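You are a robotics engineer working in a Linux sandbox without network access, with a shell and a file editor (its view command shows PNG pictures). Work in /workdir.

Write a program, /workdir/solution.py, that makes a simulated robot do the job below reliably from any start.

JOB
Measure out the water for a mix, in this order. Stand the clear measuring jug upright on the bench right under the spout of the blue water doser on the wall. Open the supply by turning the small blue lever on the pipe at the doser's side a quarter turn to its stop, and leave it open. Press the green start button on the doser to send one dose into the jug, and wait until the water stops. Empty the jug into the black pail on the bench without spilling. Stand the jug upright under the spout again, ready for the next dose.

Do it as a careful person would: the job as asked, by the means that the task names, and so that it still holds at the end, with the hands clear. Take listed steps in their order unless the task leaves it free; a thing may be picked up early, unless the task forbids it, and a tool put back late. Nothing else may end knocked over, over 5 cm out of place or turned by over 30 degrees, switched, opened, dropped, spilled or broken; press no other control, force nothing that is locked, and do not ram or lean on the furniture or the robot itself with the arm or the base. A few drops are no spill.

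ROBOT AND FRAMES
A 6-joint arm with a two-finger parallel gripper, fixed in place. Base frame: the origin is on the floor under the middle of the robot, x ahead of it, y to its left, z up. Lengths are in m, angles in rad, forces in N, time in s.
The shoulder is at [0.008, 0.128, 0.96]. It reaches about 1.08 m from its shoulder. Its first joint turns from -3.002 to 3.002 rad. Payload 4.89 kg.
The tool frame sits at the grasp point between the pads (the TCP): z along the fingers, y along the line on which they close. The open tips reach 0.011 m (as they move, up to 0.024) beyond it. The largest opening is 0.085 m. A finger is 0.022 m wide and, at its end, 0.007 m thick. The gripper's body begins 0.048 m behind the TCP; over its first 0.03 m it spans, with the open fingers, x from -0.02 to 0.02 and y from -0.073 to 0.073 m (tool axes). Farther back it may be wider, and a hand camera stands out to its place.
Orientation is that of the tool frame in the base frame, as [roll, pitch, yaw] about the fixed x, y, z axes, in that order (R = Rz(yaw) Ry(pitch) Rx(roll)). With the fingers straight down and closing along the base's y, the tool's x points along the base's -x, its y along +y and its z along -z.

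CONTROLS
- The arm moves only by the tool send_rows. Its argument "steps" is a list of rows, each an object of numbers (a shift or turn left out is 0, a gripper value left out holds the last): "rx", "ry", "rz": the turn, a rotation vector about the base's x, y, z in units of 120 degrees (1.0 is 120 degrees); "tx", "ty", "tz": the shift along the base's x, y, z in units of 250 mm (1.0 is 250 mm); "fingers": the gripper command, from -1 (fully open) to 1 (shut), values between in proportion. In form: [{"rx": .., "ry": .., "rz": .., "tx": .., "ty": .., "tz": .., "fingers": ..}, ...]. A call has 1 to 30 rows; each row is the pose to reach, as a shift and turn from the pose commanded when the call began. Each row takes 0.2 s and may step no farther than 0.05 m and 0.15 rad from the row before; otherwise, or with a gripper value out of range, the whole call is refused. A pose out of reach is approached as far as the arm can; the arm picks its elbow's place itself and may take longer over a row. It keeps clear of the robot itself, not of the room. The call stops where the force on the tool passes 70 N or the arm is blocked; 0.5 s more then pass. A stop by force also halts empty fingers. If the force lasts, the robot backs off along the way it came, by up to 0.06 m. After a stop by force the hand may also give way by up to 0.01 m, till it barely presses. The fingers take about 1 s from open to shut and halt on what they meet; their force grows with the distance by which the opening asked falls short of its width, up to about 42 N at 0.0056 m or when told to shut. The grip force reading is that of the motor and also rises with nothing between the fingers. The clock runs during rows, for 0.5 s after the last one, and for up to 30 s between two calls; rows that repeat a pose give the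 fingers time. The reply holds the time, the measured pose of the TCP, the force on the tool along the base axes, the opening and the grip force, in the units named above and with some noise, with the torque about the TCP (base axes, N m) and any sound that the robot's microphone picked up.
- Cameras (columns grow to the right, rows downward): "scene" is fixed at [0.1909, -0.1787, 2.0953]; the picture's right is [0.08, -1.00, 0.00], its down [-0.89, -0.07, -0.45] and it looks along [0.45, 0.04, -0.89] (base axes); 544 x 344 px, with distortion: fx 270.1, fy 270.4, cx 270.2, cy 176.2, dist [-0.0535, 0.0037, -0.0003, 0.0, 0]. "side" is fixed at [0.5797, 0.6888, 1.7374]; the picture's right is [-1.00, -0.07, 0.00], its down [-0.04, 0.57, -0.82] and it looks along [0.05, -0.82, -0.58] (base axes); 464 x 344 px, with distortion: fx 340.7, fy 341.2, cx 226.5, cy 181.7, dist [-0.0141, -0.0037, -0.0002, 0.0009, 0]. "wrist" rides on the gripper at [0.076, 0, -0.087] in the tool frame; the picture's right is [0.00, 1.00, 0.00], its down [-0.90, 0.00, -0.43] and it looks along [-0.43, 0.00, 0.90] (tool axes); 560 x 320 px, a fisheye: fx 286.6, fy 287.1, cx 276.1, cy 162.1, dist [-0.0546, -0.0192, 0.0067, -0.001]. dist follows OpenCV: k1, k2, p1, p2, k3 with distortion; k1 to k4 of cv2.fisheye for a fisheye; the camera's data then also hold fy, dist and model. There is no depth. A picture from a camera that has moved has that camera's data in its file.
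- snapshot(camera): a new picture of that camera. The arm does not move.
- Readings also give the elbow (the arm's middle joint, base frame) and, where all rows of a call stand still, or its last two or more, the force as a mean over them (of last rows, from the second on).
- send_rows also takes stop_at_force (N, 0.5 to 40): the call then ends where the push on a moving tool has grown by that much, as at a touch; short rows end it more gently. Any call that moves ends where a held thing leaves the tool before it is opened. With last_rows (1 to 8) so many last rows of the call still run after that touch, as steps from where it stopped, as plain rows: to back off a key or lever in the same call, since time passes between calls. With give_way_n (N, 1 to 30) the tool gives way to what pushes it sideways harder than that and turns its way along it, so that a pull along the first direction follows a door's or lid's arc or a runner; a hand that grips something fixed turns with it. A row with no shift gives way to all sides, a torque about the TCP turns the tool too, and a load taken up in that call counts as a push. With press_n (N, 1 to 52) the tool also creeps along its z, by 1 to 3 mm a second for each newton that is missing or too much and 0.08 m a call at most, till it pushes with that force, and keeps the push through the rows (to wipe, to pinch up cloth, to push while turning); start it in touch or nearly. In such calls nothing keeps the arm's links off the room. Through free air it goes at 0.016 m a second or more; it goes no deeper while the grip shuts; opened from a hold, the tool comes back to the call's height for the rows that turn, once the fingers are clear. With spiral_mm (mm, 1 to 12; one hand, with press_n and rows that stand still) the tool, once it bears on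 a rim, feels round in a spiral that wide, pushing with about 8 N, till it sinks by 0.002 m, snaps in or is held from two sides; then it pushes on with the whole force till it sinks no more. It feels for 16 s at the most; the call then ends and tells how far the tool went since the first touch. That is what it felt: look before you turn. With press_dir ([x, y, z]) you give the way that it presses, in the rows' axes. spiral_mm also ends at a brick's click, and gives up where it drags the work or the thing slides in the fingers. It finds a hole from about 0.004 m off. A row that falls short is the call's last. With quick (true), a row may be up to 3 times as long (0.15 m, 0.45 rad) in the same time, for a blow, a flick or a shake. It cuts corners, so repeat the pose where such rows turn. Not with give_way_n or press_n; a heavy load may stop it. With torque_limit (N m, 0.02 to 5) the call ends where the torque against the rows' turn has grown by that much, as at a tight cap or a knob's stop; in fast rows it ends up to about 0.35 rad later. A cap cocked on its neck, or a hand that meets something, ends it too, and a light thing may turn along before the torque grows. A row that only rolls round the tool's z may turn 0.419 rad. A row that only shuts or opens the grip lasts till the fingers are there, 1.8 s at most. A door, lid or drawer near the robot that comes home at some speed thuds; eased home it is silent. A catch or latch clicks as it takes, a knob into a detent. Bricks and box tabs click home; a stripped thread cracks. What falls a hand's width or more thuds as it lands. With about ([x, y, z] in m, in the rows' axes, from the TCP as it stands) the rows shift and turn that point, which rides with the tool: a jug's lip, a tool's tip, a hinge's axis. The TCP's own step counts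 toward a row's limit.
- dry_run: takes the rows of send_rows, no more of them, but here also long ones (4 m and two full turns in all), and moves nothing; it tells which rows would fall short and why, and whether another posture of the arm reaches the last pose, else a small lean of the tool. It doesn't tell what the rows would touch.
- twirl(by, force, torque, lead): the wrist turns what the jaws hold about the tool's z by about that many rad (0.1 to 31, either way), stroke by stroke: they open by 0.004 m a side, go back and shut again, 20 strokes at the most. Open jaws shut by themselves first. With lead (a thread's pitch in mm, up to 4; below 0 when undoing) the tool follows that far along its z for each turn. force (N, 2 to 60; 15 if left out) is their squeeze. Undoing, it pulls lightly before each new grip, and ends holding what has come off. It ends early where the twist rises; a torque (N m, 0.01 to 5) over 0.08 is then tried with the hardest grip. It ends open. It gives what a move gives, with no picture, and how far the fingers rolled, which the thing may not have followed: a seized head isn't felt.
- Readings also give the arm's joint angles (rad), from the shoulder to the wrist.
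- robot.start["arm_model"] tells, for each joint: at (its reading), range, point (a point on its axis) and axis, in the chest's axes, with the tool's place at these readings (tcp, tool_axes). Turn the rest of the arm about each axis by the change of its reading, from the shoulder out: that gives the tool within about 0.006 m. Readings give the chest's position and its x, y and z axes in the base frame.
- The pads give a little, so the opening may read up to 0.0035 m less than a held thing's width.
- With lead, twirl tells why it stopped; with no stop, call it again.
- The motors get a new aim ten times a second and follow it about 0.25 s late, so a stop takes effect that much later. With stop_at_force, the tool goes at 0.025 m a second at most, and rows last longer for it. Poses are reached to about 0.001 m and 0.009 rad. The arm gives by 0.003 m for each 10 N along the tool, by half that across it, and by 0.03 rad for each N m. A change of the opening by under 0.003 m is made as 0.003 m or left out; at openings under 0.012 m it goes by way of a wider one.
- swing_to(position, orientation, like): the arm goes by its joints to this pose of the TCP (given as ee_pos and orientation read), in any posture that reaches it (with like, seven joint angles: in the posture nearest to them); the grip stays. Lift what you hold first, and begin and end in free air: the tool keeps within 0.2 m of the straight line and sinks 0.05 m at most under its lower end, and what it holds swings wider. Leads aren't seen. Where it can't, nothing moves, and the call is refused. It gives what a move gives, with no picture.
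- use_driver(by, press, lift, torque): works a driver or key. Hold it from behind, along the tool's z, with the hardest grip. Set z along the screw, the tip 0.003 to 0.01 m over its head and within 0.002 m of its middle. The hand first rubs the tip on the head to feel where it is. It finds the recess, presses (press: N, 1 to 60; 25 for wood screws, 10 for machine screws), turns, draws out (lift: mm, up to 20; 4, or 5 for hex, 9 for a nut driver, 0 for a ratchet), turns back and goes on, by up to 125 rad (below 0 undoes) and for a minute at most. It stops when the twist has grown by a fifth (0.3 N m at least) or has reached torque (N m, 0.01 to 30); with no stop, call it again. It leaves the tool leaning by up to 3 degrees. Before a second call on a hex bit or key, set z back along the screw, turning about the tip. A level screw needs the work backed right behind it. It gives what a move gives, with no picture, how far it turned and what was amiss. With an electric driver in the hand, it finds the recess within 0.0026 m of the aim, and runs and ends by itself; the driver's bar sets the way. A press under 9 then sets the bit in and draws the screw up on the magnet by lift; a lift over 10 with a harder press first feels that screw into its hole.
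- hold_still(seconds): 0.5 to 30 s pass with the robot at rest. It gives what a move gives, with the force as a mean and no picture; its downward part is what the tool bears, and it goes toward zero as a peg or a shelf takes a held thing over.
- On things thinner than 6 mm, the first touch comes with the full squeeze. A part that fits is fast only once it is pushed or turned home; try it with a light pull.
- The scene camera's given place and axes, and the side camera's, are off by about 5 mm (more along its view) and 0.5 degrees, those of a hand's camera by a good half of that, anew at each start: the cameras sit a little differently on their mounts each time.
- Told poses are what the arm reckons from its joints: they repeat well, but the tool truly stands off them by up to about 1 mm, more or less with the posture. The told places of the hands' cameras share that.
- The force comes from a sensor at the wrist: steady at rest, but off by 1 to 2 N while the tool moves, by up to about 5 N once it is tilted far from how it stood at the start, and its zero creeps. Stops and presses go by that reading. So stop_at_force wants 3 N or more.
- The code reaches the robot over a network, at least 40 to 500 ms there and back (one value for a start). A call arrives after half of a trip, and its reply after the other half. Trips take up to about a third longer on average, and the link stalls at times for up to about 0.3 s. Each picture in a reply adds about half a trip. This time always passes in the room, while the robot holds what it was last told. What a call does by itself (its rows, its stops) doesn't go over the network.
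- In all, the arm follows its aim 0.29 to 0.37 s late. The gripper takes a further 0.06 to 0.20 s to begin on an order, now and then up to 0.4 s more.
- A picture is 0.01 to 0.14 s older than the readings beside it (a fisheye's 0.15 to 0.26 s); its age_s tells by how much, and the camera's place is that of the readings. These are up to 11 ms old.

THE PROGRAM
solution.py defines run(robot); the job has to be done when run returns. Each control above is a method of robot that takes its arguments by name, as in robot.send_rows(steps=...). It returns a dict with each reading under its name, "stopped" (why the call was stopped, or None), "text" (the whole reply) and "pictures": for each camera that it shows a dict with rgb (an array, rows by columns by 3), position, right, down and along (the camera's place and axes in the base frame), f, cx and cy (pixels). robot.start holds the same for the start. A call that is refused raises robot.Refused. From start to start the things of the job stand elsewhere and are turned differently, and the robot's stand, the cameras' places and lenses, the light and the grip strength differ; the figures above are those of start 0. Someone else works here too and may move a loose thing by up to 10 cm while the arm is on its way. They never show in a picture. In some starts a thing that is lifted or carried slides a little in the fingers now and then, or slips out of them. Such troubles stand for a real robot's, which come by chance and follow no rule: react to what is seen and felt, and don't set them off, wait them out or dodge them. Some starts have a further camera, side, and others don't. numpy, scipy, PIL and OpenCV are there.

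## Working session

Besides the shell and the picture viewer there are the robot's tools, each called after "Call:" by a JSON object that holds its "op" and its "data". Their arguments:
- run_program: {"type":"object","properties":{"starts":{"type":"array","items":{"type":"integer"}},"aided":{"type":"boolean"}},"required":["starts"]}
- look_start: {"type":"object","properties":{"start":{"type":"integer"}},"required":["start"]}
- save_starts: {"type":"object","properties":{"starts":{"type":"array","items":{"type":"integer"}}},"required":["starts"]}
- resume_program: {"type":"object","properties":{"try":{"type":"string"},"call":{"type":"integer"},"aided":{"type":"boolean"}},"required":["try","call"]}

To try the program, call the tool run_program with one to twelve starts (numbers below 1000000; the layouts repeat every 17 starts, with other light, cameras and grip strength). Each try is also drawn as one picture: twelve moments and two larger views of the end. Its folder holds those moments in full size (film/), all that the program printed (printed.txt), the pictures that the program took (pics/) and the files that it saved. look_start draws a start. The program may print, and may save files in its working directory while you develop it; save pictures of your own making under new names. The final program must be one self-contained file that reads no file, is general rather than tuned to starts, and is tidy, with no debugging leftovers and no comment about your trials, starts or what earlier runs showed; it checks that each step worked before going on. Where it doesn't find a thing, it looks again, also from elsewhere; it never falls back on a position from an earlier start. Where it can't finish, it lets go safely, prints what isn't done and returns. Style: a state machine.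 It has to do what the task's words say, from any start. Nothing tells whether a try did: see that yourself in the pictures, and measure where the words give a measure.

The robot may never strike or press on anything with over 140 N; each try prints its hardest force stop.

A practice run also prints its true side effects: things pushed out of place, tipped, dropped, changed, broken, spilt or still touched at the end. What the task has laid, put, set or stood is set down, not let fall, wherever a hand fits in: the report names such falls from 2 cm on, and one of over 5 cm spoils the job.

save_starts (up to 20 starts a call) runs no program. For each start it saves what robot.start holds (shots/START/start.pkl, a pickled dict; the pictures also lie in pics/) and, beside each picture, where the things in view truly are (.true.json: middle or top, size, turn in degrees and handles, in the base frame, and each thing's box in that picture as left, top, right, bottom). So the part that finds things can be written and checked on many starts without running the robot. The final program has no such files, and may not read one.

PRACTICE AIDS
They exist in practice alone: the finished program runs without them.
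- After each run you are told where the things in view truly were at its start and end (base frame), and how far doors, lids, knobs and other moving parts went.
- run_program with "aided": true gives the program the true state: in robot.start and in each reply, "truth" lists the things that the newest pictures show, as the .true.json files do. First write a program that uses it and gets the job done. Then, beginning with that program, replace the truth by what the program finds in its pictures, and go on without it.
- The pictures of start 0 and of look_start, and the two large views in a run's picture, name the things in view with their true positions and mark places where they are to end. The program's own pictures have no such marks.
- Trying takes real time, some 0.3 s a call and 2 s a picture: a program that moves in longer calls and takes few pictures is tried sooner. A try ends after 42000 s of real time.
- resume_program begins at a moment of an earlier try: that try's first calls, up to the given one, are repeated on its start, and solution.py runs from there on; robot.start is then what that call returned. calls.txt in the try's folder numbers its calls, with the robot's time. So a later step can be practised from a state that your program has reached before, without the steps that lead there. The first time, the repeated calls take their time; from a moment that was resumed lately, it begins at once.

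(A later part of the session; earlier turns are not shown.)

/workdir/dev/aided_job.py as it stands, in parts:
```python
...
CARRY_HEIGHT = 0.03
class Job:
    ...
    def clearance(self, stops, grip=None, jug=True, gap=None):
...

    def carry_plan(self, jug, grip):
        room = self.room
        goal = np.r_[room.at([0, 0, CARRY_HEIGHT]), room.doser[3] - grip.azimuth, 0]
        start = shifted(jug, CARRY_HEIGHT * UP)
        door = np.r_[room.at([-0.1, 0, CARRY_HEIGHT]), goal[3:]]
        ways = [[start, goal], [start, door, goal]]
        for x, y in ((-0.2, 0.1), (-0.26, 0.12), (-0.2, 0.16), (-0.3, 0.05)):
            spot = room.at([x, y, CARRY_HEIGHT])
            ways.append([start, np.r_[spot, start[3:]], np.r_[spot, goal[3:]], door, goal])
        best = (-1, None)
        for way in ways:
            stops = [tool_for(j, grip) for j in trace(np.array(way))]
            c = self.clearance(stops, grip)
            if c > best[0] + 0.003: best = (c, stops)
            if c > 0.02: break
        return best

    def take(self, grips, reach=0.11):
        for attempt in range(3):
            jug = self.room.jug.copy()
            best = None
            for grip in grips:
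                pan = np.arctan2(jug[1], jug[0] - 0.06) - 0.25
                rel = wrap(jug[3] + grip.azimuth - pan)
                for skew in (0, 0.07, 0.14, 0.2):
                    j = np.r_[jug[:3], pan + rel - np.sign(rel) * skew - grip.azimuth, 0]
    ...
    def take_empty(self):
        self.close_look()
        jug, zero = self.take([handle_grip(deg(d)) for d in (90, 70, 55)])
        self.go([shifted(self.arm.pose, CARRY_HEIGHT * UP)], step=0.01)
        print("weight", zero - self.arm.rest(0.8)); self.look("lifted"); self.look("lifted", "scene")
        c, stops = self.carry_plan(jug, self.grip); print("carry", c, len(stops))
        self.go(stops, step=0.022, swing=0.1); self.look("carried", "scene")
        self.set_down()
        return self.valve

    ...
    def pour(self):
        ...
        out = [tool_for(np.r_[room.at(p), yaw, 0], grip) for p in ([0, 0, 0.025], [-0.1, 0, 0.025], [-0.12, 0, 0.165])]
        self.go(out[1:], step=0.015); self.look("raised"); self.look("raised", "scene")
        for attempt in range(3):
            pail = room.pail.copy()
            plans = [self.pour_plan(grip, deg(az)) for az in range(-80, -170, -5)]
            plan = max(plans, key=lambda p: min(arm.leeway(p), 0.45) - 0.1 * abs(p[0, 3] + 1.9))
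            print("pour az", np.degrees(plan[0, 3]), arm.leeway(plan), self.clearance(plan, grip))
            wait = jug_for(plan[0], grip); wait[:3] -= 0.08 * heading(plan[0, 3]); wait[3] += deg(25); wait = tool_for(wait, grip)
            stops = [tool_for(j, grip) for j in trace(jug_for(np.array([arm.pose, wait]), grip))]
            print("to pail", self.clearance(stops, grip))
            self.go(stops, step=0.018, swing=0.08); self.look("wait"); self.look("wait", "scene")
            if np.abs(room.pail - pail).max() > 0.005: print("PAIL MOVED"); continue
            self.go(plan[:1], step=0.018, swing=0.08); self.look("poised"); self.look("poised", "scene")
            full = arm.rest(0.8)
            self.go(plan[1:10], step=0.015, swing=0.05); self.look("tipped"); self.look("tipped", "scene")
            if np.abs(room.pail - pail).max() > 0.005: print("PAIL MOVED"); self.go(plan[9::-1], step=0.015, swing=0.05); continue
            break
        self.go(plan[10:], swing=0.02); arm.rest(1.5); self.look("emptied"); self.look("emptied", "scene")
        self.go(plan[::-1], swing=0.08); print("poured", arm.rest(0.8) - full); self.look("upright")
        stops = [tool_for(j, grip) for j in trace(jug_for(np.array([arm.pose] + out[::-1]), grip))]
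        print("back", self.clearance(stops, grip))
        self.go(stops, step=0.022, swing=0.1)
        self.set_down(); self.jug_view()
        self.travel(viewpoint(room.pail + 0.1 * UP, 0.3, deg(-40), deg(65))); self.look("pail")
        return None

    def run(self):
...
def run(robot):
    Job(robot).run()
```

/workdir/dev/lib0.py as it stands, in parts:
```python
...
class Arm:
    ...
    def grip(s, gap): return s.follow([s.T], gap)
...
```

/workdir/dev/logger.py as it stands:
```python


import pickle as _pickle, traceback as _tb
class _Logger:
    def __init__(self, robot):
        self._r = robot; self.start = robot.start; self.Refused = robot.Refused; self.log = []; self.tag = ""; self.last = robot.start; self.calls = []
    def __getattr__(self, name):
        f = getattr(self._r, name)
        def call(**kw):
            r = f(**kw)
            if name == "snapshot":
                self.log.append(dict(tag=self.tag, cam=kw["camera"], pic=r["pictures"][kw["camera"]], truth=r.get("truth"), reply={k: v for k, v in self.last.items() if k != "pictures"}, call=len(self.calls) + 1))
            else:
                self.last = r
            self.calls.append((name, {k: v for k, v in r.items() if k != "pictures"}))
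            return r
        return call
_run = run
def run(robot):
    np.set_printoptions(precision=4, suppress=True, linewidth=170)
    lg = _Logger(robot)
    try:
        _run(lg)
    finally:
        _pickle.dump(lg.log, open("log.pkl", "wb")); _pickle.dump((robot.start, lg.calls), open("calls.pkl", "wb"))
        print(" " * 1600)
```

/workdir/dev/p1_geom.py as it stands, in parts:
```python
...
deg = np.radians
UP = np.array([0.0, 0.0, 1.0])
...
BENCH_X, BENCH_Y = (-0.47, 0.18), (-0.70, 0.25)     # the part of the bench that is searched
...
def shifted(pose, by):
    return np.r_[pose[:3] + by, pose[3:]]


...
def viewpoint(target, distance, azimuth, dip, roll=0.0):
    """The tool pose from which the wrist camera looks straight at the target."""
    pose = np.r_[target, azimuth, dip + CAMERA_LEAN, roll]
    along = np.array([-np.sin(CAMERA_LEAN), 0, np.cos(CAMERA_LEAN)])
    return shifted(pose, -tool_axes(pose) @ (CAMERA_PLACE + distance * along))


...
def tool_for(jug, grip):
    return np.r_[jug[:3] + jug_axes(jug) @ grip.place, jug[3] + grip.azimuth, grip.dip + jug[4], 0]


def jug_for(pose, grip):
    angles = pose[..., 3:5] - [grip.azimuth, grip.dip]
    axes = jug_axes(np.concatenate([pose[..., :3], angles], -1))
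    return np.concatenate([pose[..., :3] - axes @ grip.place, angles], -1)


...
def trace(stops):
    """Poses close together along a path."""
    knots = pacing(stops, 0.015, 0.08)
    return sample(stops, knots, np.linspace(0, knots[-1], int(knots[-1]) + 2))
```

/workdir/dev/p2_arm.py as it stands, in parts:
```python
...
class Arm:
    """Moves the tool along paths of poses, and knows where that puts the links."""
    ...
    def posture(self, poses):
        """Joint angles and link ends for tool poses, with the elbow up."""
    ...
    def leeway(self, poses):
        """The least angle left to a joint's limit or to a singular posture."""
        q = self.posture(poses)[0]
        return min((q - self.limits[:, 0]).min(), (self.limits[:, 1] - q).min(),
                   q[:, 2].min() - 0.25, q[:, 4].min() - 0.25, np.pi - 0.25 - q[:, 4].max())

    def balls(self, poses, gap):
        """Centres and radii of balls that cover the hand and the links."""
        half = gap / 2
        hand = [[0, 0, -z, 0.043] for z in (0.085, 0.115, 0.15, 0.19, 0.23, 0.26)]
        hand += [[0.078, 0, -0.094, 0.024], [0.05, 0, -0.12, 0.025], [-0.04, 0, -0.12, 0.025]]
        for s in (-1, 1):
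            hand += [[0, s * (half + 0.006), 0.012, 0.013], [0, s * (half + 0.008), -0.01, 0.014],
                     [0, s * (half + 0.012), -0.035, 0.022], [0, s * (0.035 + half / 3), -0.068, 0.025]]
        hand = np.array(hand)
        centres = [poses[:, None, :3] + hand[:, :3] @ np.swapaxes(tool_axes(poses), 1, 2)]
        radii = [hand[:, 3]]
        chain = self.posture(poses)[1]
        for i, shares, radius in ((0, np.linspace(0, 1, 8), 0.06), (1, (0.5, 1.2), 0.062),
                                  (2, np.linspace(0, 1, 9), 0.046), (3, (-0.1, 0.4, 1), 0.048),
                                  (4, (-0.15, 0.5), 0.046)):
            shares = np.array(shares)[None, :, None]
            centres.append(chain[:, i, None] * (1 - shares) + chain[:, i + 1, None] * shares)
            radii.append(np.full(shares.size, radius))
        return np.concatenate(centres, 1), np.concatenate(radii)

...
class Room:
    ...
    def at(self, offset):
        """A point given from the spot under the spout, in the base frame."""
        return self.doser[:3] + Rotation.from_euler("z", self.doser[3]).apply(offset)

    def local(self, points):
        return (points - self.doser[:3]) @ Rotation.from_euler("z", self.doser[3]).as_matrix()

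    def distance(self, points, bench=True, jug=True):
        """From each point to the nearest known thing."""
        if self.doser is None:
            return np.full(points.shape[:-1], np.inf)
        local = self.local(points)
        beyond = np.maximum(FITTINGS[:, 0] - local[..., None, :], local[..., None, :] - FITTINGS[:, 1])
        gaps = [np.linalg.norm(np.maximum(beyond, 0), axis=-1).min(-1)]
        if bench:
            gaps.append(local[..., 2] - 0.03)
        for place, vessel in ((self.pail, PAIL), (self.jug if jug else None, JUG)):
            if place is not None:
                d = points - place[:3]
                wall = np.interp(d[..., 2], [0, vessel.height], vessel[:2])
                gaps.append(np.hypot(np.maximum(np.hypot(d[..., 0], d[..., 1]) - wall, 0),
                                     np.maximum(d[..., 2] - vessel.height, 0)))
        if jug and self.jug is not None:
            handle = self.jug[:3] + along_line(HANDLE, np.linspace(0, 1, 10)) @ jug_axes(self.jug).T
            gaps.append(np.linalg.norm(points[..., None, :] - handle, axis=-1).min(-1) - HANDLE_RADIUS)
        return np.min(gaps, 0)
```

Call:
{"op": "run_program", "data": {"starts": [1,4], "aided": true}}

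```text
start 1: the program ran to its end; ended at 0 s after 2 calls; force stops 0; side effects: none; picture: runs/006_start1/film.png
truly, at the start (base frame, m): measuring jug middle [0.37, -0.052, 0.93], turned -72.0 degrees; doser stand top [0.74, -0.2, 0.86], turned -90.0 degrees; doser stop valve middle [0.913, 0.03, 1.246], turned to 0.0 degrees (shut 0.0, open 90.0); doser start button middle [0.845, -0.26, 1.2], slid to -0.0 (shut 0.0, open 0.004); mixing pail middle [0.417, -0.443, 0.925], turned -3.0 degrees
truly, at the end (base frame, m): measuring jug middle [0.37, -0.052, 0.93], turned -72.0 degrees; doser stand top [0.74, -0.2, 0.86], turned -90.0 degrees; doser stop valve middle [0.913, 0.03, 1.246], turned to 0.0 degrees (shut 0.0, open 90.0); doser start button middle [0.845, -0.26, 1.2], slid to -0.0 (shut 0.0, open 0.004); mixing pail middle [0.417, -0.443, 0.925], turned -3.0 degrees
truly, parts that move: doser stop valve turns from 0 (shut) to 90 (open) degrees: 0 at the start, 0 to 0 on the way, 0 at the end; doser start button slides from 0 (shut) to 4 (open) mm: -0 at the start, -0 to -0 on the way, -0 at the end
TROUBLE no clear way
trouble wrist 0.0 jug [0.37, -0.052, 0.93] -72.0 0 pail [0.417, -0.443] gap 0.0853 0.1 F [0.0, 0.0, 0.0] [0.0, 0.0, 0.0]
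trouble scene 0.0 jug [0.37, -0.052, 0.93] -72.0 0 pail [0.417, -0.443] gap 0.0853 0.1 F [0.0, 0.0, 0.0] [0.0, 0.0, 0.0]

start 4: the program ran to its end; ended at 1 s after 2 calls; force stops 0; side effects: none; picture: runs/006_start4/film.png
truly, at the start (base frame, m): measuring jug middle [0.578, -0.154, 0.93], turned -1.0 degrees; doser stand top [0.69, -0.2, 0.86], turned -90.0 degrees; doser stop valve middle [0.863, 0.03, 1.246], turned to 0.0 degrees (shut 0.0, open 90.0); doser start button middle [0.795, -0.26, 1.2], slid to -0.0 (shut 0.0, open 0.004); mixing pail middle [0.362, -0.464, 0.925], turned 48.0 degrees
truly, at the end (base frame, m): measuring jug middle [0.578, -0.154, 0.93], turned -1.0 degrees; doser stand top [0.69, -0.2, 0.86], turned -90.0 degrees; doser stop valve middle [0.863, 0.03, 1.246], turned to 0.0 degrees (shut 0.0, open 90.0); doser start button middle [0.795, -0.26, 1.2], slid to -0.0 (shut 0.0, open 0.004); mixing pail middle [0.362, -0.464, 0.925], turned 48.0 degrees
truly, parts that move: doser stop valve turns from 0 (shut) to 90 (open) degrees: 0 at the start, 0 to 0 on the way, 0 at the end; doser start button slides from 0 (shut) to 4 (open) mm: -0 at the start, -0 to -0 on the way, -0 at the end
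TROUBLE no clear way
trouble wrist 0.0 jug [0.578, -0.154, 0.93] -1.0 0 pail [0.362, -0.464] gap 0.0851 0.1 F [0.0, 0.0, 0.0] [0.0, 0.0, 0.0]
trouble scene 0.0 jug [0.578, -0.154, 0.93] -1.0 0 pail [0.362, -0.464] gap 0.0851 0.1 F [0.0, 0.0, 0.0] [0.0, 0.0, 0.0]
```

```bash
cd /workdir/dev; cat > /tmp/t.py <<'E'
import pickle
exec(open('/workdir/dev/p1_geom.py').read()+open('/workdir/dev/p2_arm.py').read())
np.set_printoptions(precision=2,suppress=True,linewidth=160)
class R: pass
r=R(); r.start=pickle.load(open(f'/workdir/shots/0/start.pkl','rb')); a=Arm(r)
for p in ([0.42, -0.08, 1.33, deg(-5), deg(35), 0],[0.5, -0.1, 1.36, deg(-10), deg(40), 0],[0.5, -0.1, 1.33, deg(-10), deg(38), 0],[0.47, -0.1, 1.36, deg(-10), deg(45), 0]):
    p=np.array([p]); print(a.posture(p)[0],a.leeway(p),a.posture(p)[1][0,[1,3,5]].ravel())
for S in ([.69,-.15,.86],[.69,-.2,.86],[.79,-.2,.86]):
  S=np.array(S)
  for p in [viewpoint(S+[.11,.06,.42],.3,deg(-25),deg(10),deg(40)),viewpoint(S+[.11,.06,.42],.3,deg(15),deg(25),deg(-40)),viewpoint(S+[.11,0,.41],.3,0,deg(5)),viewpoint(S+[-.2,-.08,0],.58,0,deg(72)),viewpoint(S+[0,0,.11],.27,deg(-25),deg(35))]:
    p=np.array([p]); print(S,p[0,:3],a.posture(p)[0],a.leeway(p))
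E
python3 /tmp/t.py
```

```text
[[-1.25 -0.86  1.95  1.6   0.72 -0.92]] 0.4711076798198127 [ 0.09  0.35  1.24  0.07 -0.02  1.42  0.22 -0.06  1.47]
[[-0.79 -0.53  1.79  2.03  1.12 -0.42]] 0.8656034651248956 [ 0.01  0.25  1.33  0.18 -0.11  1.45  0.32 -0.07  1.52]
[[-0.8  -0.57  1.91  2.15  1.09 -0.42]] 0.841714453757332 [ 0.    0.26  1.32  0.17 -0.11  1.41  0.31 -0.07  1.48]
[[-0.85 -0.57  1.74  1.84  1.12 -0.51]] 0.8653069719744795 [ 0.01  0.26  1.32  0.15 -0.1   1.47  0.3  -0.07  1.53]
[ 0.69 -0.15  0.86] [0.66 0.01 1.35] [[-0.09 -0.1   1.59  2.41  1.85  0.91]] 1.0396781035101066
[ 0.69 -0.15  0.86] [ 0.67 -0.16  1.4 ] [[-0.69  0.07  1.09  1.61  1.03 -1.52]] 0.7780493651946823
[ 0.69 -0.15  0.86] [ 0.61 -0.15  1.32] [[-0.77 -0.24  1.84  2.48  0.93 -0.46]] 0.6760091312974361
[ 0.69 -0.15  0.86] [ 0.37 -0.23  1.32] [[-0.91 -0.13  1.21  1.01  1.67 -0.91]] 0.9644514167531928
[ 0.69 -0.15  0.86] [ 0.59 -0.1   1.09] [[-0.45 -0.13  2.05  2.43  1.57 -0.01]] 0.8171682909078286
[ 0.69 -0.2   0.86] [ 0.66 -0.04  1.35] [[-0.21 -0.12  1.61  2.43  1.75  0.83]] 1.1378240643226487
[ 0.69 -0.2   0.86] [ 0.67 -0.21  1.4 ] [[-0.76  0.13  1.01  1.55  1.   -1.6 ]] 0.7466408030697029
[ 0.69 -0.2   0.86] [ 0.61 -0.2   1.32] [[-0.87 -0.2   1.79  2.43  0.86 -0.54]] 0.605171396020351
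[ 0.69 -0.2   0.86] [ 0.37 -0.28  1.32] [[-0.99 -0.06  1.15  1.03  1.68 -0.98]] 0.9049983674085165
[ 0.69 -0.2   0.86] [ 0.59 -0.15  1.09] [[-0.55 -0.1   2.02  2.43  1.51 -0.1 ]] 0.8377594574157823
[ 0.79 -0.2   0.86] [ 0.76 -0.04  1.35] [[-0.17  0.13  1.36  2.42  1.79  0.86]] 1.1041649341956128
[ 0.79 -0.2   0.86] [ 0.77 -0.21  1.4 ] [[-0.65  0.39  0.69  1.55  1.05 -1.48]] 0.4429907566494429
[ 0.79 -0.2   0.86] [ 0.71 -0.2   1.32] [[-0.7   0.04  1.59  2.54  0.98 -0.4 ]] 0.7331664047254756
[ 0.79 -0.2   0.86] [ 0.47 -0.28  1.32] [[-0.82  0.15  0.93  0.99  1.67 -0.81]] 0.6802073519623268
[ 0.79 -0.2   0.86] [ 0.69 -0.15  1.09] [[-0.45  0.14  1.78  2.43  1.56 -0.01]] 1.0806105530913062
```

```bash
cd /workdir/dev; python3 - <<'E'
s=open('p2_arm.py').read()
s=s.replace("gaps.append(local[..., 2] - 0.03)","gaps.append(np.maximum(local[..., 2] - 0.03, BENCH_X[0] - local[..., 0]))")
open('p2_arm.py','w').write(s)
s=open('aided_job.py').read()
s=s.replace("[0.42, -0.08, 1.33, deg(-5), deg(35), 0]","[0.48, -0.1, 1.34, deg(-10), deg(38), 0]")
open('aided_job.py','w').write(s)
E
cat > fake.py <<'E'
import pickle, json, glob, numpy as np
from scipy.spatial.transform import Rotation
class Fake:
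    class Refused(Exception): pass
    def __init__(s, i):
        s.start = pickle.load(open(f'/workdir/shots/{i}/start.pkl', 'rb'))
        T = {}
        for f in glob.glob(f'/workdir/shots/{i}/pics/*.true.json'):
            for t in json.load(open(f))['things']: T[t['name']] = t
        s.T = T; s.start['truth'] = list(T.values()); s.r = dict(s.start); s.tag = ''
    def send_rows(s, steps, **kw):
        assert 1 <= len(steps) <= 30
        a = np.array([[r[k] for k in ('rx', 'ry', 'rz', 'tx', 'ty', 'tz')] for r in steps]); a = np.vstack([np.zeros(6), a])
        R = Rotation.from_rotvec(a[:, :3] * np.radians(120))
        assert np.linalg.norm(np.diff(a[:, 3:], axis=0), axis=1).max() * .25 <= .05
        assert (R[1:] * R[:-1].inv()).magnitude().max() <= .15
        s.r = dict(s.r, ee_pos=list(s.r['ee_pos'] + a[-1, 3:] * .25), orientation=list((R[-1] * Rotation.from_euler('xyz', s.r['orientation'])).as_euler('xyz')), time=round(s.r['time'] + .2 * len(steps) + .8, 1))
        s.r['finger_gap'] = max(0.014, (1 - steps[-1]['fingers']) / 2 * .085)
        return s.r
    def hold_still(s, seconds): return dict(s.r, **{'mean force': [0, 0, 0]})
    def snapshot(s, camera): return s.r
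E
cat > /tmp/t.py <<'E'
import sys,io,contextlib; sys.path.insert(0,'/workdir/dev'); from fake import *
exec(''.join(open('/workdir/dev/'+f).read() for f in ('p1_geom.py','p2_arm.py','aided_job.py')))
sd=Job.set_down
def set_down(self):
    t=self.robot.T['measuring jug']; t['yaw']=180.; t['centre']=list(np.array(self.robot.T['doser stand']['top'])+[-.0272,0,.07]); sd(self)
Job.set_down=set_down
for i in range(17):
    b=io.StringIO(); r=Fake(i)
    with contextlib.redirect_stdout(b): run(r)
    print(i,r.r['time'],' | '.join(l[:40] for l in b.getvalue().split('\n') if l.split(' ')[0] in('grip','carry','TROUBLE','trouble','pour','to','back')))
E
time python3 /tmp/t.py | sed -E 's/(\.[0-9]{3})[0-9]+/\1/g'
```

```text
0 172.8 grip [3.142 1.571 0.    0.037] | carry 0.022 26 | grip [3.142 0.96  0.    0.038] | pour az -109.999 0.533 | to pail 0.057 | back 0.025
1 172.0 grip [3.142 1.571 0.    0.037] | carry 0.022 29 | grip [3.142 0.96  0.    0.038] | pour az -109.999 0.493 | to pail 0.040 | back 0.025
2 168.4 grip [3.142 1.571 0.    0.037] | carry 0.022 9 | grip [3.142 0.96  0.    0.038] | pour az -125.000 0.374 | to pail 0.039 | back 0.012
3 167.8 grip [3.142 1.571 0.    0.037] | carry 0.022 23 | grip [3.142 0.96  0.    0.038] | pour az -109.999 0.607 | to pail 0.040 | back 0.025
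4 0.0 TROUBLE no clear way | trouble wrist 0.0 jug [0.578, -0.154, 0. | trouble scene 0.0 jug [0.578, -0.154, 0.
5 174.8 grip [3.142 1.571 0.    0.037] | carry 0.022 29 | grip [3.142 0.96  0.    0.038] | pour az -135.0 0.374 0.012 | to pail -0.011 | back 0.000
6 0.0 TROUBLE no clear way | trouble wrist 0.0 jug [0.398, 0.015, 0.9 | trouble scene 0.0 jug [0.398, 0.015, 0.9
7 167.6 grip [3.142 1.571 0.    0.037] | carry 0.022 20 | grip [3.142 0.96  0.    0.038] | pour az -109.999 0.690 | to pail 0.039 | back 0.025
8 173.2 grip [3.142 1.571 0.    0.037] | carry 0.022 27 | grip [3.142 0.96  0.    0.038] | pour az -119.999 0.494 | to pail 0.057 | back 0.025
9 170.4 grip [3.142 1.571 0.    0.037] | carry 0.022 19 | grip [3.142 0.96  0.    0.038] | pour az -119.999 0.520 | to pail 0.057 | back 0.025
10 179.8 grip [3.142 1.571 0.07  0.037] | carry 0.022 41 | grip [3.142 0.96  0.    0.038] | pour az -109.999 0.480 | to pail 0.057 | back 0.025
11 172.8 grip [3.142 1.571 0.    0.037] | carry 0.022 27 | grip [3.142 0.96  0.    0.038] | pour az -109.999 0.516 | to pail 0.048 | back 0.025
12 0.0 TROUBLE no clear way | trouble wrist 0.0 jug [0.441, 0.023, 0.9 | trouble scene 0.0 jug [0.441, 0.023, 0.9
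13 172.8 grip [3.142 1.571 0.    0.037] | carry 0.022 22 | grip [3.142 0.96  0.    0.038] | pour az -125.000 0.485 | to pail 0.057 | back 0.025
14 177.0 grip [3.142 1.571 0.    0.037] | carry 0.022 32 | grip [3.142 0.96  0.    0.038] | pour az -135.0 0.490 0.012 | to pail 0.040 | back 0.025
15 169.2 grip [3.142 1.571 0.    0.037] | carry 0.022 17 | grip [3.142 0.96  0.    0.038] | pour az -125.000 0.461 | to pail 0.039 | back 0.025
16 0.0 TROUBLE no clear way | trouble wrist 0.0 jug [0.556, -0.072, 0. | trouble scene 0.0 jug [0.556, -0.072, 0.
real	0m1.927s
user	0m2.043s
sys	0m0.070s
```

```bash
cd /workdir/dev; python3 - <<'E'
s=open('p2_arm.py').read()
s=s.replace("(0, np.linspace(0, 1, 8), 0.06)","(0, np.linspace(0.25, 1, 6), 0.06)")
open('p2_arm.py','w').write(s)
s=open('aided_job.py').read()
a=s.index("    def carry_plan"); b=s.index("    def take(self")
s=s[:a]+'''    def carry_route(self, start, goal, grip):
        ways = [[start, goal], [start, np.r_[goal[:3], start[3:]], goal], [start, np.r_[start[:3], goal[3:]], goal]]
        for x, y in ((-0.2, 0.1), (-0.26, 0.12), (-0.2, 0.16), (-0.22, -0.06), (-0.3, 0.0)):
            spot = np.r_[self.room.at([x, y, 0])[:2], max(start[2], goal[2])]
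            ways.append([start, np.r_[spot, start[3:]], np.r_[spot, goal[3:]], goal])
        best = (-1, None)
        for way in ways:
            stops = [tool_for(j, grip) for j in trace(np.array(way))]
            c = self.clearance(stops, grip)
            if c > best[0] + 0.003: best = (c, stops)
            if c > 0.02: break
        return best

'''+s[b:]
s=s.replace("c, stops = self.carry_plan(jug, self.grip)","c, stops = self.carry_route(shifted(jug, CARRY_HEIGHT * UP), np.r_[self.room.at([0, 0, CARRY_HEIGHT]), self.room.doser[3] - self.grip.azimuth, 0], self.grip)")
s=s.replace('''stops = [tool_for(j, grip) for j in trace(jug_for(np.array([arm.pose, wait]), grip))]
            print("to pail", self.clearance(stops, grip))''','''c, stops = self.carry_route(jug_for(arm.pose, grip), jug_for(wait, grip), grip)
            print("to pail", c)''')
s=s.replace('''stops = [tool_for(j, grip) for j in trace(jug_for(np.array([arm.pose] + out[::-1]), grip))]
        print("back", self.clearance(stops, grip))''','''c, stops = self.carry_route(jug_for(arm.pose, grip), jug_for(out[-1], grip), grip); stops += out[::-1]
        print("back", c)''')
open('aided_job.py','w').write(s)
E
python3 /tmp/t.py | sed -E 's/(\.[0-9]{3})[0-9]+/\1/g' | cut -c1-170 | sed -n '3p;5,7p;13p;17p'; cat p1_geom.py p2_arm.py aided_job.py logger.py > ../solution.py
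```

```text
2 168.4 grip [3.142 1.571 0.    0.037] | carry 0.022 9 | grip [3.142 0.96  0.    0.038] | pour az -125.000 0.374 | to pail 0.039 | back 0.012
4 181.6 grip [3.142 1.571 0.    0.004] | grip [ 3.142  1.222  0.    -0.025] | grip [ 3.142  0.96   0.    -0.046] | carry 0.003 51 | grip [3.142 0.96  0.    0.038] | pour 
5 176.8 grip [3.142 1.571 0.    0.037] | carry 0.022 29 | grip [3.142 0.96  0.    0.038] | pour az -135.0 0.374 0.012 | to pail -0.011 | back 0.022
6 170.2 grip [3.142 1.571 0.    0.037] | carry 0.022 23 | grip [3.142 0.96  0.    0.038] | pour az -109.999 0.711 | to pail 0.057 | back 0.025
12 169.0 grip [3.142 1.571 0.    0.037] | carry 0.022 20 | grip [3.142 0.96  0.    0.038] | pour az -109.999 0.710 | to pail 0.057 | back 0.025
16 168.4 grip [3.142 1.571 0.    0.037] | carry 0.022 14 | grip [3.142 0.96  0.    0.038] | pour az -125.000 0.518 | to pail 0.043 | back 0.018
```

Call:
{"op": "run_program", "data": {"starts": [1,2,3,4,5,6], "aided": true}}

```text
start 1: the program ran to its end; ended at 2 s after 5 calls; force stops 0; side effects: none; picture: runs/007_start1/film.png
truly, at the start (base frame, m): measuring jug middle [0.37, -0.052, 0.93], turned -72.0 degrees; doser stand top [0.74, -0.2, 0.86], turned -90.0 degrees; doser stop valve middle [0.913, 0.03, 1.246], turned to 0.0 degrees (shut 0.0, open 90.0); doser start button middle [0.845, -0.26, 1.2], slid to -0.0 (shut 0.0, open 0.004); mixing pail middle [0.417, -0.443, 0.925], turned -3.0 degrees
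truly, at the end (base frame, m): measuring jug middle [0.37, -0.052, 0.93], turned -72.0 degrees; doser stand top [0.74, -0.2, 0.86], turned -90.0 degrees; doser stop valve middle [0.913, 0.03, 1.246], turned to 0.0 degrees (shut 0.0, open 90.0); doser start button middle [0.845, -0.26, 1.2], slid to -0.0 (shut 0.0, open 0.004); mixing pail middle [0.417, -0.443, 0.925], turned -3.0 degrees
truly, parts that move: doser stop valve turns from 0 (shut) to 90 (open) degrees: 0 at the start, 0 to 0 on the way, 0 at the end; doser start button slides from 0 (shut) to 4 (open) mm: -0 at the start, -0 to -0 on the way, -0 at the end
doser0 wrist 1.5 jug [0.37, -0.052, 0.93] -72.0 0 pail [0.417, -0.443] gap 0.0853 0.0 F [0.2, -0.6, -0.1] [0.1, 0.01, 0.0]
TROUBLE a move was refused: row 1 steps farther than a row can; nothing moved
trouble wrist 1.5 jug [0.37, -0.052, 0.93] -72.0 0 pail [0.417, -0.443] gap 0.0853 0.0 F [0.2, -0.6, -0.1] [0.1, 0.01, 0.0]
trouble scene 1.5 jug [0.37, -0.052, 0.93] -72.0 0 pail [0.417, -0.443] gap 0.0853 0.0 F [0.2, -0.6, -0.1] [0.1, 0.01, 0.0]

start 2: the program ran to its end; ended at 187 s after 104 calls; force stops 0; side effects: spilled 52 ml or g; something was spilt; picture: runs/007_start2/film.png
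truly, at the start (base frame, m): measuring jug middle [0.706, -0.095, 0.93], turned 165.0 degrees; doser stand top [0.79, -0.2, 0.86], turned -90.0 degrees; doser stop valve middle [0.963, 0.03, 1.246], turned to 0.0 degrees (shut 0.0, open 90.0); doser start button middle [0.895, -0.26, 1.2], slid to -0.0 (shut 0.0, open 0.004); mixing pail middle [0.558, -0.463, 0.925], turned -88.0 degrees
truly, at the end (base frame, m): measuring jug middle [0.752, -0.196, 0.93], turned -173.0 degrees; doser stand top [0.79, -0.2, 0.86], turned -90.0 degrees; doser stop valve middle [0.963, 0.056, 1.22], turned to 90.0 degrees (shut 0.0, open 90.0); doser start button middle [0.895, -0.26, 1.2], slid to -0.0 (shut 0.0, open 0.004); mixing pail middle [0.558, -0.463, 0.925], turned -88.0 degrees; crusted spatula middle [0.532, -0.281, 0.87], turned 1.0 degrees; tiling sponge middle [0.75, -0.42, 0.883]; mixing pail middle [0.501, -0.72, 0.925], turned -104.0 degrees
truly, parts that move: doser stop valve turns from 0 (shut) to 90 (open) degrees: 0 at the start, 0 to 90 on the way, 90 at the end; doser start button slides from 0 (shut) to 4 (open) mm: -0 at the start, -0 to 3.1 on the way, -0 at the end; doser dial turns from 0 (shut) to 120 (open) degrees: 0 at the start, 0 to 0 on the way, 0 at the end; tap spout turns from 0 (shut) to 60 (open) degrees: 0 at the start, 0 to 0 on the way, 0 at the end
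178.0 11 pail [0.558, -0.463] gap 0.014 41.2 F [-2.4, 2.3, 3.8] [-0.24, -0.2, -0.19]
     handle in tool [0.004 0.001 0.011] centre [-0.039  0.003  0.07 ]
down: stopped in row 5: the force on the tool changed by as much as was asked; the commanded pose now lies on the row's line, as far along as the tool got
down wrist 176.2 jug [0.76, -0.197, 0.942] -178.0 10 pail [0.558, -0.463] gap 0.014 41.0 F [-1.6, 1.8, 0.9] [-0.24, -0.01, -0.2]
     handle in tool [0.003 0.001 0.01 ] centre [-0.039  0.003  0.068]
released wrist 180.4 jug [0.752, -0.196, 0.93] -173.0 0 pail [0.558, -0.463] gap 0.0549 0.0 F [-1.4, 1.4, 2.2] [-0.18, -0.01, -0.15]
check wrist 182.9 jug [0.752, -0.196, 0.93] -173.0 0 pail [0.558, -0.463] gap 0.0851 0.1 F [-1.1, 0.5, 1.6] [-0.02, -0.04, -0.07]
pail wrist 186.5 jug [0.752, -0.196, 0.93] -173.0 0 pail [0.501, -0.72] gap 0.0851 0.0 F [0.4, 0.1, -0.3] [-0.02, 0.08, -0.02]

start 3: the program ran to its end; ended at 201 s after 104 calls; force stops 0; side effects: jug tipped; spilled 298 ml or g; something was spilt; picture: runs/007_start3/film.png
truly, at the start (base frame, m): measuring jug middle [0.454, -0.019, 0.93], turned -178.0 degrees; doser stand top [0.74, -0.2, 0.86], turned -90.0 degrees; doser stop valve middle [0.913, 0.03, 1.246], turned to 0.0 degrees (shut 0.0, open 90.0); doser start button middle [0.845, -0.26, 1.2], slid to -0.0 (shut 0.0, open 0.004); mixing pail middle [0.508, -0.376, 0.925], turned -2.0 degrees
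truly, at the end (base frame, m): measuring jug middle [0.633, -0.05, 0.899], turned 96.0 degrees; doser stand top [0.74, -0.2, 0.86], turned -90.0 degrees; doser stop valve middle [0.913, 0.056, 1.22], turned to 90.0 degrees (shut 0.0, open 90.0); doser start button middle [0.845, -0.26, 1.2], slid to -0.0 (shut 0.0, open 0.004); mixing pail middle [0.508, -0.376, 0.925], turned -2.0 degrees; crusted spatula middle [0.451, -0.21, 0.87], turned 2.0 degrees; tiling sponge middle [0.7, -0.42, 0.883]; mixing pail middle [0.42, -0.65, 0.925], turned -104.0 degrees; doser dial middle [0.841, -0.14, 1.2], turned to 0.0 degrees (shut 0.0, open 120.0)
truly, parts that move: doser stop valve turns from 0 (shut) to 90 (open) degrees: 0 at the start, 0 to 90 on the way, 90 at the end; doser start button slides from 0 (shut) to 4 (open) mm: -0 at the start, -0 to 3.7 on the way, -0 at the end; doser dial turns from 0 (shut) to 120 (open) degrees: 0 at the start, 0 to 0 on the way, 0 at the end; tap spout turns from 0 (shut) to 60 (open) degrees: 0 at the start, 0 to 0 on the way, 0 at the end
2, 0.938] 160.0 87 pail [0.508, -0.376] gap 0.0112 35.8 F [-4.0, 1.2, 20.6] [-0.21, -0.82, -0.29]
     handle in tool [-0.019  0.001 -0.015] centre [0.029 0.001 0.039]
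down: stopped in row 3: the force on the tool changed by as much as was asked; the commanded pose now lies on the row's line, as far along as the tool got
down wrist 189.8 jug [0.639, -0.2, 0.938] 161.0 87 pail [0.508, -0.376] gap 0.0112 35.6 F [1.0, 1.0, 0.7] [-0.12, 0.13, -0.25]
     handle in tool [-0.019  0.002 -0.015] centre [0.029 0.001 0.039]
released wrist 194.3 jug [0.633, -0.05, 0.899] 96.0 86 pail [0.508, -0.376] gap 0.0555 0.0 F [1.6, 0.7, -0.9] [-0.08, 0.14, -0.22]
check wrist 197.1 jug [0.633, -0.05, 0.899] 96.0 86 pail [0.508, -0.376] gap 0.0853 0.0 F [0.5, 0.6, 0.0] [-0.06, 0.1, -0.2]
pail wrist 200.5 jug [0.633, -0.05, 0.899] 96.0 86 pail [0.42, -0.65] gap 0.0853 0.0 F [0.1, 0.1, -0.1] [0.0, 0.03, -0.01]

start 4: the program ran to its end; ended at 5 s after 5 calls; force stops 0; side effects: none; picture: runs/007_start4/film.png
truly, at the start (base frame, m): measuring jug middle [0.578, -0.154, 0.93], turned -1.0 degrees; doser stand top [0.69, -0.2, 0.86], turned -90.0 degrees; doser stop valve middle [0.863, 0.03, 1.246], turned to 0.0 degrees (shut 0.0, open 90.0); doser start button middle [0.795, -0.26, 1.2], slid to -0.0 (shut 0.0, open 0.004); mixing pail middle [0.362, -0.464, 0.925], turned 48.0 degrees
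truly, at the end (base frame, m): measuring jug middle [0.578, -0.154, 0.93], turned -1.0 degrees; doser stand top [0.69, -0.2, 0.86], turned -90.0 degrees; doser stop valve middle [0.863, 0.03, 1.246], turned to 0.0 degrees (shut 0.0, open 90.0); doser start button middle [0.795, -0.26, 1.2], slid to -0.0 (shut 0.0, open 0.004); mixing pail middle [0.362, -0.464, 0.925], turned 48.0 degrees
truly, parts that move: doser stop valve turns from 0 (shut) to 90 (open) degrees: 0 at the start, 0 to 0 on the way, 0 at the end; doser start button slides from 0 (shut) to 4 (open) mm: -0 at the start, -0 to -0 on the way, -0 at the end
doser0 wrist 1.8 jug [0.578, -0.154, 0.93] -1.0 0 pail [0.362, -0.464] gap 0.0851 0.0 F [0.5, 0.2, 0.2] [-0.03, 0.06, -0.02]
TROUBLE a move was refused: row 1 steps farther than a row can; nothing moved
trouble wrist 1.8 jug [0.578, -0.154, 0.93] -1.0 0 pail [0.362, -0.464] gap 0.0851 0.0 F [0.5, 0.2, 0.2] [-0.03, 0.06, -0.02]
trouble scene 1.8 jug [0.578, -0.154, 0.93] -1.0 0 pail [0.362, -0.464] gap 0.0851 0.0 F [0.5, 0.2, 0.2] [-0.03, 0.06, -0.02]

start 5: the program ran to its end; ended at 223 s after 104 calls; force stops 0; side effects: none; picture: runs/007_start5/film.png
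truly, at the start (base frame, m): measuring jug middle [0.423, -0.133, 0.93], turned 55.0 degrees; doser stand top [0.74, -0.2, 0.86], turned -90.0 degrees; doser stop valve middle [0.913, 0.03, 1.246], turned to 0.0 degrees (shut 0.0, open 90.0); doser start button middle [0.845, -0.26, 1.2], slid to -0.0 (shut 0.0, open 0.004); mixing pail middle [0.526, -0.514, 0.925], turned -107.0 degrees
truly, at the end (base frame, m): measuring jug middle [0.7, -0.191, 0.93], turned -170.0 degrees; doser stand top [0.74, -0.2, 0.86], turned -90.0 degrees; doser stop valve middle [0.913, 0.056, 1.22], turned to 90.0 degrees (shut 0.0, open 90.0); doser start button middle [0.845, -0.26, 1.2], slid to -0.0 (shut 0.0, open 0.004); mixing pail middle [0.514, -0.548, 0.925], turned -110.0 degrees; crusted spatula middle [0.451, -0.32, 0.87], turned 2.0 degrees; mixing pail middle [0.42, -0.76, 0.925], turned -104.0 degrees; tiling sponge middle [0.7, -0.42, 0.883]
truly, parts that move: doser stop valve turns from 0 (shut) to 90 (open) degrees: 0 at the start, 0 to 90 on the way, 90 at the end; doser start button slides from 0 (shut) to 4 (open) mm: -0 at the start, -0 to 3.3 on the way, -0 at the end; doser dial turns from 0 (shut) to 120 (open) degrees: 0 at the start, 0 to 0 on the way, 0 at the end; tap spout turns from 0 (shut) to 60 (open) degrees: 0 at the start, 0 to 0 on the way, 0 at the end
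] -175.0 11 pail [0.514, -0.548] gap 0.0141 31.0 F [-0.9, -0.3, 1.3] [0.11, -0.11, 0.13]
     handle in tool [ 0.003 -0.001  0.012] centre [-0.039  0.005  0.07 ]
down: stopped in row 4: the force on the tool changed by as much as was asked; the commanded pose now lies on the row's line, as far along as the tool got
down wrist 210.2 jug [0.71, -0.195, 0.942] -176.0 11 pail [0.514, -0.548] gap 0.0141 31.1 F [0.1, 0.2, -0.3] [0.01, 0.13, 0.03]
     handle in tool [ 0.003 -0.001  0.012] centre [-0.039  0.005  0.07 ]
released wrist 215.0 jug [0.7, -0.191, 0.93] -170.0 0 pail [0.514, -0.548] gap 0.0553 0.0 F [-0.3, -0.4, -0.3] [0.09, -0.04, 0.08]
check wrist 218.2 jug [0.7, -0.191, 0.93] -170.0 0 pail [0.514, -0.548] gap 0.0851 0.1 F [-0.2, -0.9, 0.7] [0.16, -0.01, 0.1]
pail wrist 222.7 jug [0.7, -0.191, 0.93] -170.0 0 pail [0.42, -0.76] gap 0.0851 0.0 F [0.3, 0.4, -0.1] [-0.06, 0.05, -0.01]

start 6: the program ran to its end; ended at 183 s after 104 calls; force stops 0; side effects: none; picture: runs/007_start6/film.png
truly, at the start (base frame, m): measuring jug middle [0.398, 0.015, 0.93], turned 95.0 degrees; doser stand top [0.69, -0.15, 0.86], turned -90.0 degrees; doser stop valve middle [0.863, 0.08, 1.246], turned to 0.0 degrees (shut 0.0, open 90.0); doser start button middle [0.795, -0.21, 1.2], slid to -0.0 (shut 0.0, open 0.004); mixing pail middle [0.422, -0.323, 0.925], turned 171.0 degrees
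truly, at the end (base frame, m): measuring jug middle [0.655, -0.145, 0.93], turned -172.0 degrees; doser stand top [0.69, -0.15, 0.86], turned -90.0 degrees; doser stop valve middle [0.863, 0.106, 1.22], turned to 90.0 degrees (shut 0.0, open 90.0); doser start button middle [0.795, -0.21, 1.2], slid to -0.0 (shut 0.0, open 0.004); mixing pail middle [0.422, -0.323, 0.925], turned 171.0 degrees; crusted spatula middle [0.401, -0.156, 0.87], turned 2.0 degrees; tiling sponge middle [0.65, -0.37, 0.883]; mixing pail middle [0.37, -0.596, 0.925], turned -104.0 degrees
truly, parts that move: doser stop valve turns from 0 (shut) to 90 (open) degrees: 0 at the start, 0 to 90 on the way, 90 at the end; doser start button slides from 0 (shut) to 4 (open) mm: -0 at the start, -0 to 3.4 on the way, -0 at the end; doser dial turns from 0 (shut) to 120 (open) degrees: 0 at the start, 0 to 0 on the way, 0 at the end; tap spout turns from 0 (shut) to 60 (open) degrees: 0 at the start, 0 to 0 on the way, 0 at the end
179.0 11 pail [0.422, -0.323] gap 0.014 38.4 F [-0.8, 1.1, 1.0] [-0.08, -0.15, -0.09]
     handle in tool [ 0.003 -0.     0.012] centre [-0.04   0.001  0.071]
down: stopped in row 5: the force on the tool changed by as much as was asked; the commanded pose now lies on the row's line, as far along as the tool got
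down wrist 172.9 jug [0.662, -0.148, 0.941] -179.0 10 pail [0.422, -0.323] gap 0.014 39.0 F [0.2, 1.2, 0.0] [-0.12, 0.02, -0.14]
     handle in tool [0.003 0.    0.011] centre [-0.04   0.002  0.07 ]
released wrist 176.9 jug [0.655, -0.145, 0.93] -172.0 0 pail [0.422, -0.323] gap 0.0549 0.1 F [0.1, 1.2, -0.1] [-0.08, 0.01, -0.12]
check wrist 179.3 jug [0.655, -0.145, 0.93] -172.0 0 pail [0.422, -0.323] gap 0.0851 0.2 F [-0.9, 0.6, -0.2] [-0.06, -0.14, -0.04]
pail wrist 182.4 jug [0.655, -0.145, 0.93] -172.0 0 pail [0.37, -0.596] gap 0.0851 0.0 F [0.6, 0.8, -0.3] [-0.1, 0.1, 0.0]
```

```bash
cd /workdir; cat > dev/inhand.py <<'E'
import sys,pickle,numpy as np
from scipy.spatial.transform import Rotation
np.set_printoptions(precision=3,suppress=True,linewidth=170)
for d in sys.argv[1:]:
    start,calls=pickle.load(open(f'/workdir/runs/{d}/calls.pkl','rb')); print(d); last=start; prev=None
    for i,(n,r) in enumerate(calls):
        if n!='snapshot': last=r; continue
        J=[t for t in r.get('truth') or [] if t['name']=='measuring jug']
        if not J or not 0.005<last['finger_gap']<0.03 or last is prev: continue
        prev=last; J=J[0]; R=Rotation.from_euler('xyz',last['orientation']).as_matrix()
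        h=(np.array(J['handles'][0])-last['ee_pos'])@R; c=(np.array(J['centre'])-last['ee_pos'])@R
        print(f"  {i+1} t{last['time']} tilt {J['tilt']} handle {h} ang {np.degrees(np.arctan2(-(c-h)[0],(c-h)[2])):.0f} g {last['grip_force']} Fz {last['wrist_force'][2]} My {(np.array(last['moment'])@R)[1]:.2f}")
E
python3 dev/inhand.py 007_start2 007_start3 007_start6; grep -h -E "^(weight|poured|press|valve)" runs/007_start[2356]/printed.txt | cut -c1-20,160-260; grep -h "^lever [0-9]" runs/007_start[35]/printed.txt; python3 - <<'E'
import pickle
for d in ('007_start1','007_start4'):
    s,c=pickle.load(open(f'/workdir/runs/{d}/calls.pkl','rb')); print([(n,r.get('stopped')) for n,r in c], c[0][1]['ee_pos'],c[0][1]['orientation'],c[0][1]['joint angles'])
E
cat runs/007_start1/calls.txt
```

```text
007_start2
  21 t33.1 tilt 0 handle [0.001 0.001 0.012] ang 82 g 40.8 Fz 0.8 My 0.02
  24 t36.9 tilt 0 handle [0.001 0.    0.012] ang 82 g 40.9 Fz -0.7 My 0.11
  27 t40.1 tilt 0 handle [0.    0.    0.012] ang 82 g 40.9 Fz -0.8 My 0.17
  30 t44.0 tilt 0 handle [0.001 0.001 0.012] ang 82 g 41.2 Fz 0.4 My 0.03
  68 t116.3 tilt 0 handle [0.005 0.001 0.01 ] ang 47 g 41.0 Fz 2.0 My -0.08
  71 t120.3 tilt 10 handle [0.003 0.001 0.011] ang 37 g 41.3 Fz -1.9 My 0.19
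  73 t125.2 tilt 16 handle [0.002 0.    0.013] ang 31 g 40.9 Fz -1.9 My 0.29
  76 t131.4 tilt 21 handle [0.002 0.    0.012] ang 26 g 40.8 Fz -1.7 My 0.45
  79 t134.4 tilt 26 handle [0.001 0.    0.013] ang 21 g 41.4 Fz -2.9 My 0.28
  83 t140.8 tilt 74 handle [ 0.001 -0.     0.014] ang 18 g 41.0 Fz -2.5 My -0.11
  88 t156.8 tilt 139 handle [0.002 0.    0.016] ang 14 g 40.8 Fz -1.3 My -0.14
  92 t164.6 tilt 34 handle [0.003 0.    0.015] ang 13 g 40.5 Fz -0.2 My 0.13
  95 t174.4 tilt 11 handle [0.004 0.001 0.011] ang 36 g 41.2 Fz 3.8 My -0.20
  97 t176.2 tilt 10 handle [0.003 0.001 0.01 ] ang 36 g 41.0 Fz 0.9 My -0.01
007_start3
  21 t35.5 tilt 0 handle [0.001 0.001 0.013] ang 82 g 41.0 Fz 0.3 My 0.06
  24 t39.7 tilt 0 handle [0.001 0.    0.013] ang 82 g 40.7 Fz -0.5 My 0.11
  27 t44.8 tilt 0 handle [0.    0.001 0.012] ang 82 g 40.9 Fz -1.1 My 0.09
  30 t49.1 tilt 0 handle [-0.     0.001  0.012] ang 82 g 40.6 Fz 0.4 My -0.06
  68 t127.4 tilt 0 handle [0.005 0.001 0.011] ang 47 g 41.0 Fz 0.0 My 0.22
  71 t131.8 tilt 10 handle [0.004 0.001 0.012] ang 38 g 41.2 Fz -4.2 My 0.51
  73 t137.0 tilt 86 handle [-0.     0.002  0.019] ang -40 g 40.9 Fz -2.9 My 0.16
  76 t143.0 tilt 87 handle [ 0.    -0.001  0.019] ang -40 g 41.1 Fz -2.3 My -0.08
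  79 t146.4 tilt 87 handle [ 0.    -0.001  0.019] ang -40 g 40.2 Fz -2.1 My -0.08
  83 t153.3 tilt 132 handle [ 0.    -0.001  0.02 ] ang -40 g 40.5 Fz -0.6 My -0.16
  88 t170.0 tilt 170 handle [0.    0.    0.021] ang -38 g 41.0 Fz 0.8 My -0.52
  92 t178.3 tilt 85 handle [ 0.    -0.001  0.019] ang -37 g 40.6 Fz -1.6 My -0.02
  95 t188.1 tilt 87 handle [-0.019  0.001 -0.015] ang -42 g 35.8 Fz 20.6 My -0.82
  97 t189.8 tilt 87 handle [-0.019  0.002 -0.015] ang -42 g 35.6 Fz 0.7 My 0.13
007_start6
  21 t33.7 tilt 0 handle [0.001 0.    0.012] ang 82 g 38.8 Fz 0.0 My 0.02
  24 t37.3 tilt 0 handle [0.001 0.    0.012] ang 82 g 38.6 Fz -1.6 My 0.05
  27 t42.0 tilt 0 handle [-0.    -0.     0.012] ang 82 g 38.5 Fz -0.8 My 0.03
  30 t45.7 tilt 0 handle [ 0.001 -0.     0.012] ang 82 g 38.5 Fz 0.6 My -0.03
  68 t116.0 tilt 0 handle [0.004 0.    0.011] ang 47 g 39.2 Fz 0.4 My -0.07
  71 t119.8 tilt 8 handle [0.004 0.    0.011] ang 40 g 38.7 Fz -4.5 My 0.32
  73 t124.7 tilt 16 handle [0.002 0.    0.012] ang 31 g 39.1 Fz -3.8 My 0.36
  76 t130.0 tilt 20 handle [ 0.002 -0.     0.012] ang 27 g 38.1 Fz -6.2 My 0.11
  79 t132.8 tilt 21 handle [0.003 0.    0.013] ang 27 g 38.7 Fz -6.3 My 0.14
  83 t138.9 tilt 66 handle [ 0.003 -0.     0.013] ang 26 g 38.5 Fz -3.6 My -0.07
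  88 t154.7 tilt 126 handle [ 0.003 -0.     0.013] ang 26 g 39.1 Fz 0.3 My -0.25
  92 t162.2 tilt 21 handle [0.002 0.001 0.013] ang 26 g 38.9 Fz -3.0 My 0.04
  95 t171.3 tilt 11 handle [ 0.003 -0.     0.012] ang 36 g 38.4 Fz 1.0 My -0.15
  97 t172.9 tilt 10 handle [0.003 0.    0.011] ang 37 g 39.0 Fz 0.0 My 0.02
weight [-0.16 -0.33 
valve 90.0
press: stopped in ro0.0777 -0.0601  0.3398] [-6.8, 3.1, 2.5]
weight [-0.14  0.4  
poured [ 0.17 -1.17 
weight [0.23 0.09 1.
valve 90.0
press: stopped in ro0.0785 -0.0598  0.3404] [-0.9, 2.1, 0.0]
weight [-1.21 -0.06 
poured [-0.1  -0.32 
weight [-0.3   0.25 
valve 90.0
press: stopped in ro0.0785 -0.0598  0.34  ] [-3.3, -0.1, 1.1]
weight [-0.34  0.47 
poured [-0.09  0.23 
weight [0.31 0.   1.
valve 90.0
press: stopped in ro0.0784 -0.0605  0.3402] [-4.8, 0.6, 0.0]
weight [-0.73 -0.07 
poured [-0.25 -0.6  
lever 10 [-0.0085 -0.0232  0.0519] [-1.0, -13.3, -6.5] [0.1]
lever 25 [-0.0075 -0.0084  0.0574] [1.7, -24.9, -7.3] [17.1]
lever 40 [-0.009   0.0136  0.0634] [2.7, -19.7, 0.8] [35.9]
lever 55 [-0.0089  0.0249  0.0559] [4.6, -18.7, 6.9] [49.2]
lever 70 [-0.0087  0.0385  0.0467] [6.6, -16.2, 13.6] [64.1]
lever 85 [-0.0087  0.0508  0.0314] [8.7, -9.8, 18.2] [83.3]
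lever 100 [-0.0091  0.0525  0.0246] [11.3, -8.6, 30.5] [90.0]
lever 10 [-0.0082 -0.0204  0.0531] [-2.9, -11.2, -3.9] [1.0]
lever 25 [-0.0081 -0.0037  0.0589] [1.2, -13.3, -1.4] [19.7]
lever 40 [-0.0093  0.0121  0.0602] [1.3, -11.1, 2.2] [34.3]
lever 55 [-0.0089  0.0236  0.0543] [0.4, -12.1, 4.4] [47.3]
lever 70 [-0.0081  0.0384  0.045 ] [3.0, -11.1, 9.0] [63.7]
lever 85 [-0.0086  0.0482  0.0303] [5.0, -8.2, 11.1] [82.9]
lever 100 [-0.0092  0.0519  0.0236] [6.0, -9.8, 22.0] [90.0]
[('send_rows', None), ('snapshot', None), ('snapshot', None), ('snapshot', None)] [0.2896, -0.2626, 1.3698] [-3.14, 0.159, 3.11] [-1.367, -0.281, 0.0, 1.203, 0.962, 1.417, -1.332]
[('send_rows', None), ('snapshot', None), ('snapshot', None), ('snapshot', None)] [0.3319, -0.2238, 1.3681] [-3.138, 0.218, 3.098] [-1.232, -0.321, 0.0, 1.257, 1.021, 1.37, -1.18]
1 1.5 s send_rows
2 1.6 s snapshot
3 1.8 s snapshot
4 2.0 s snapshot
```

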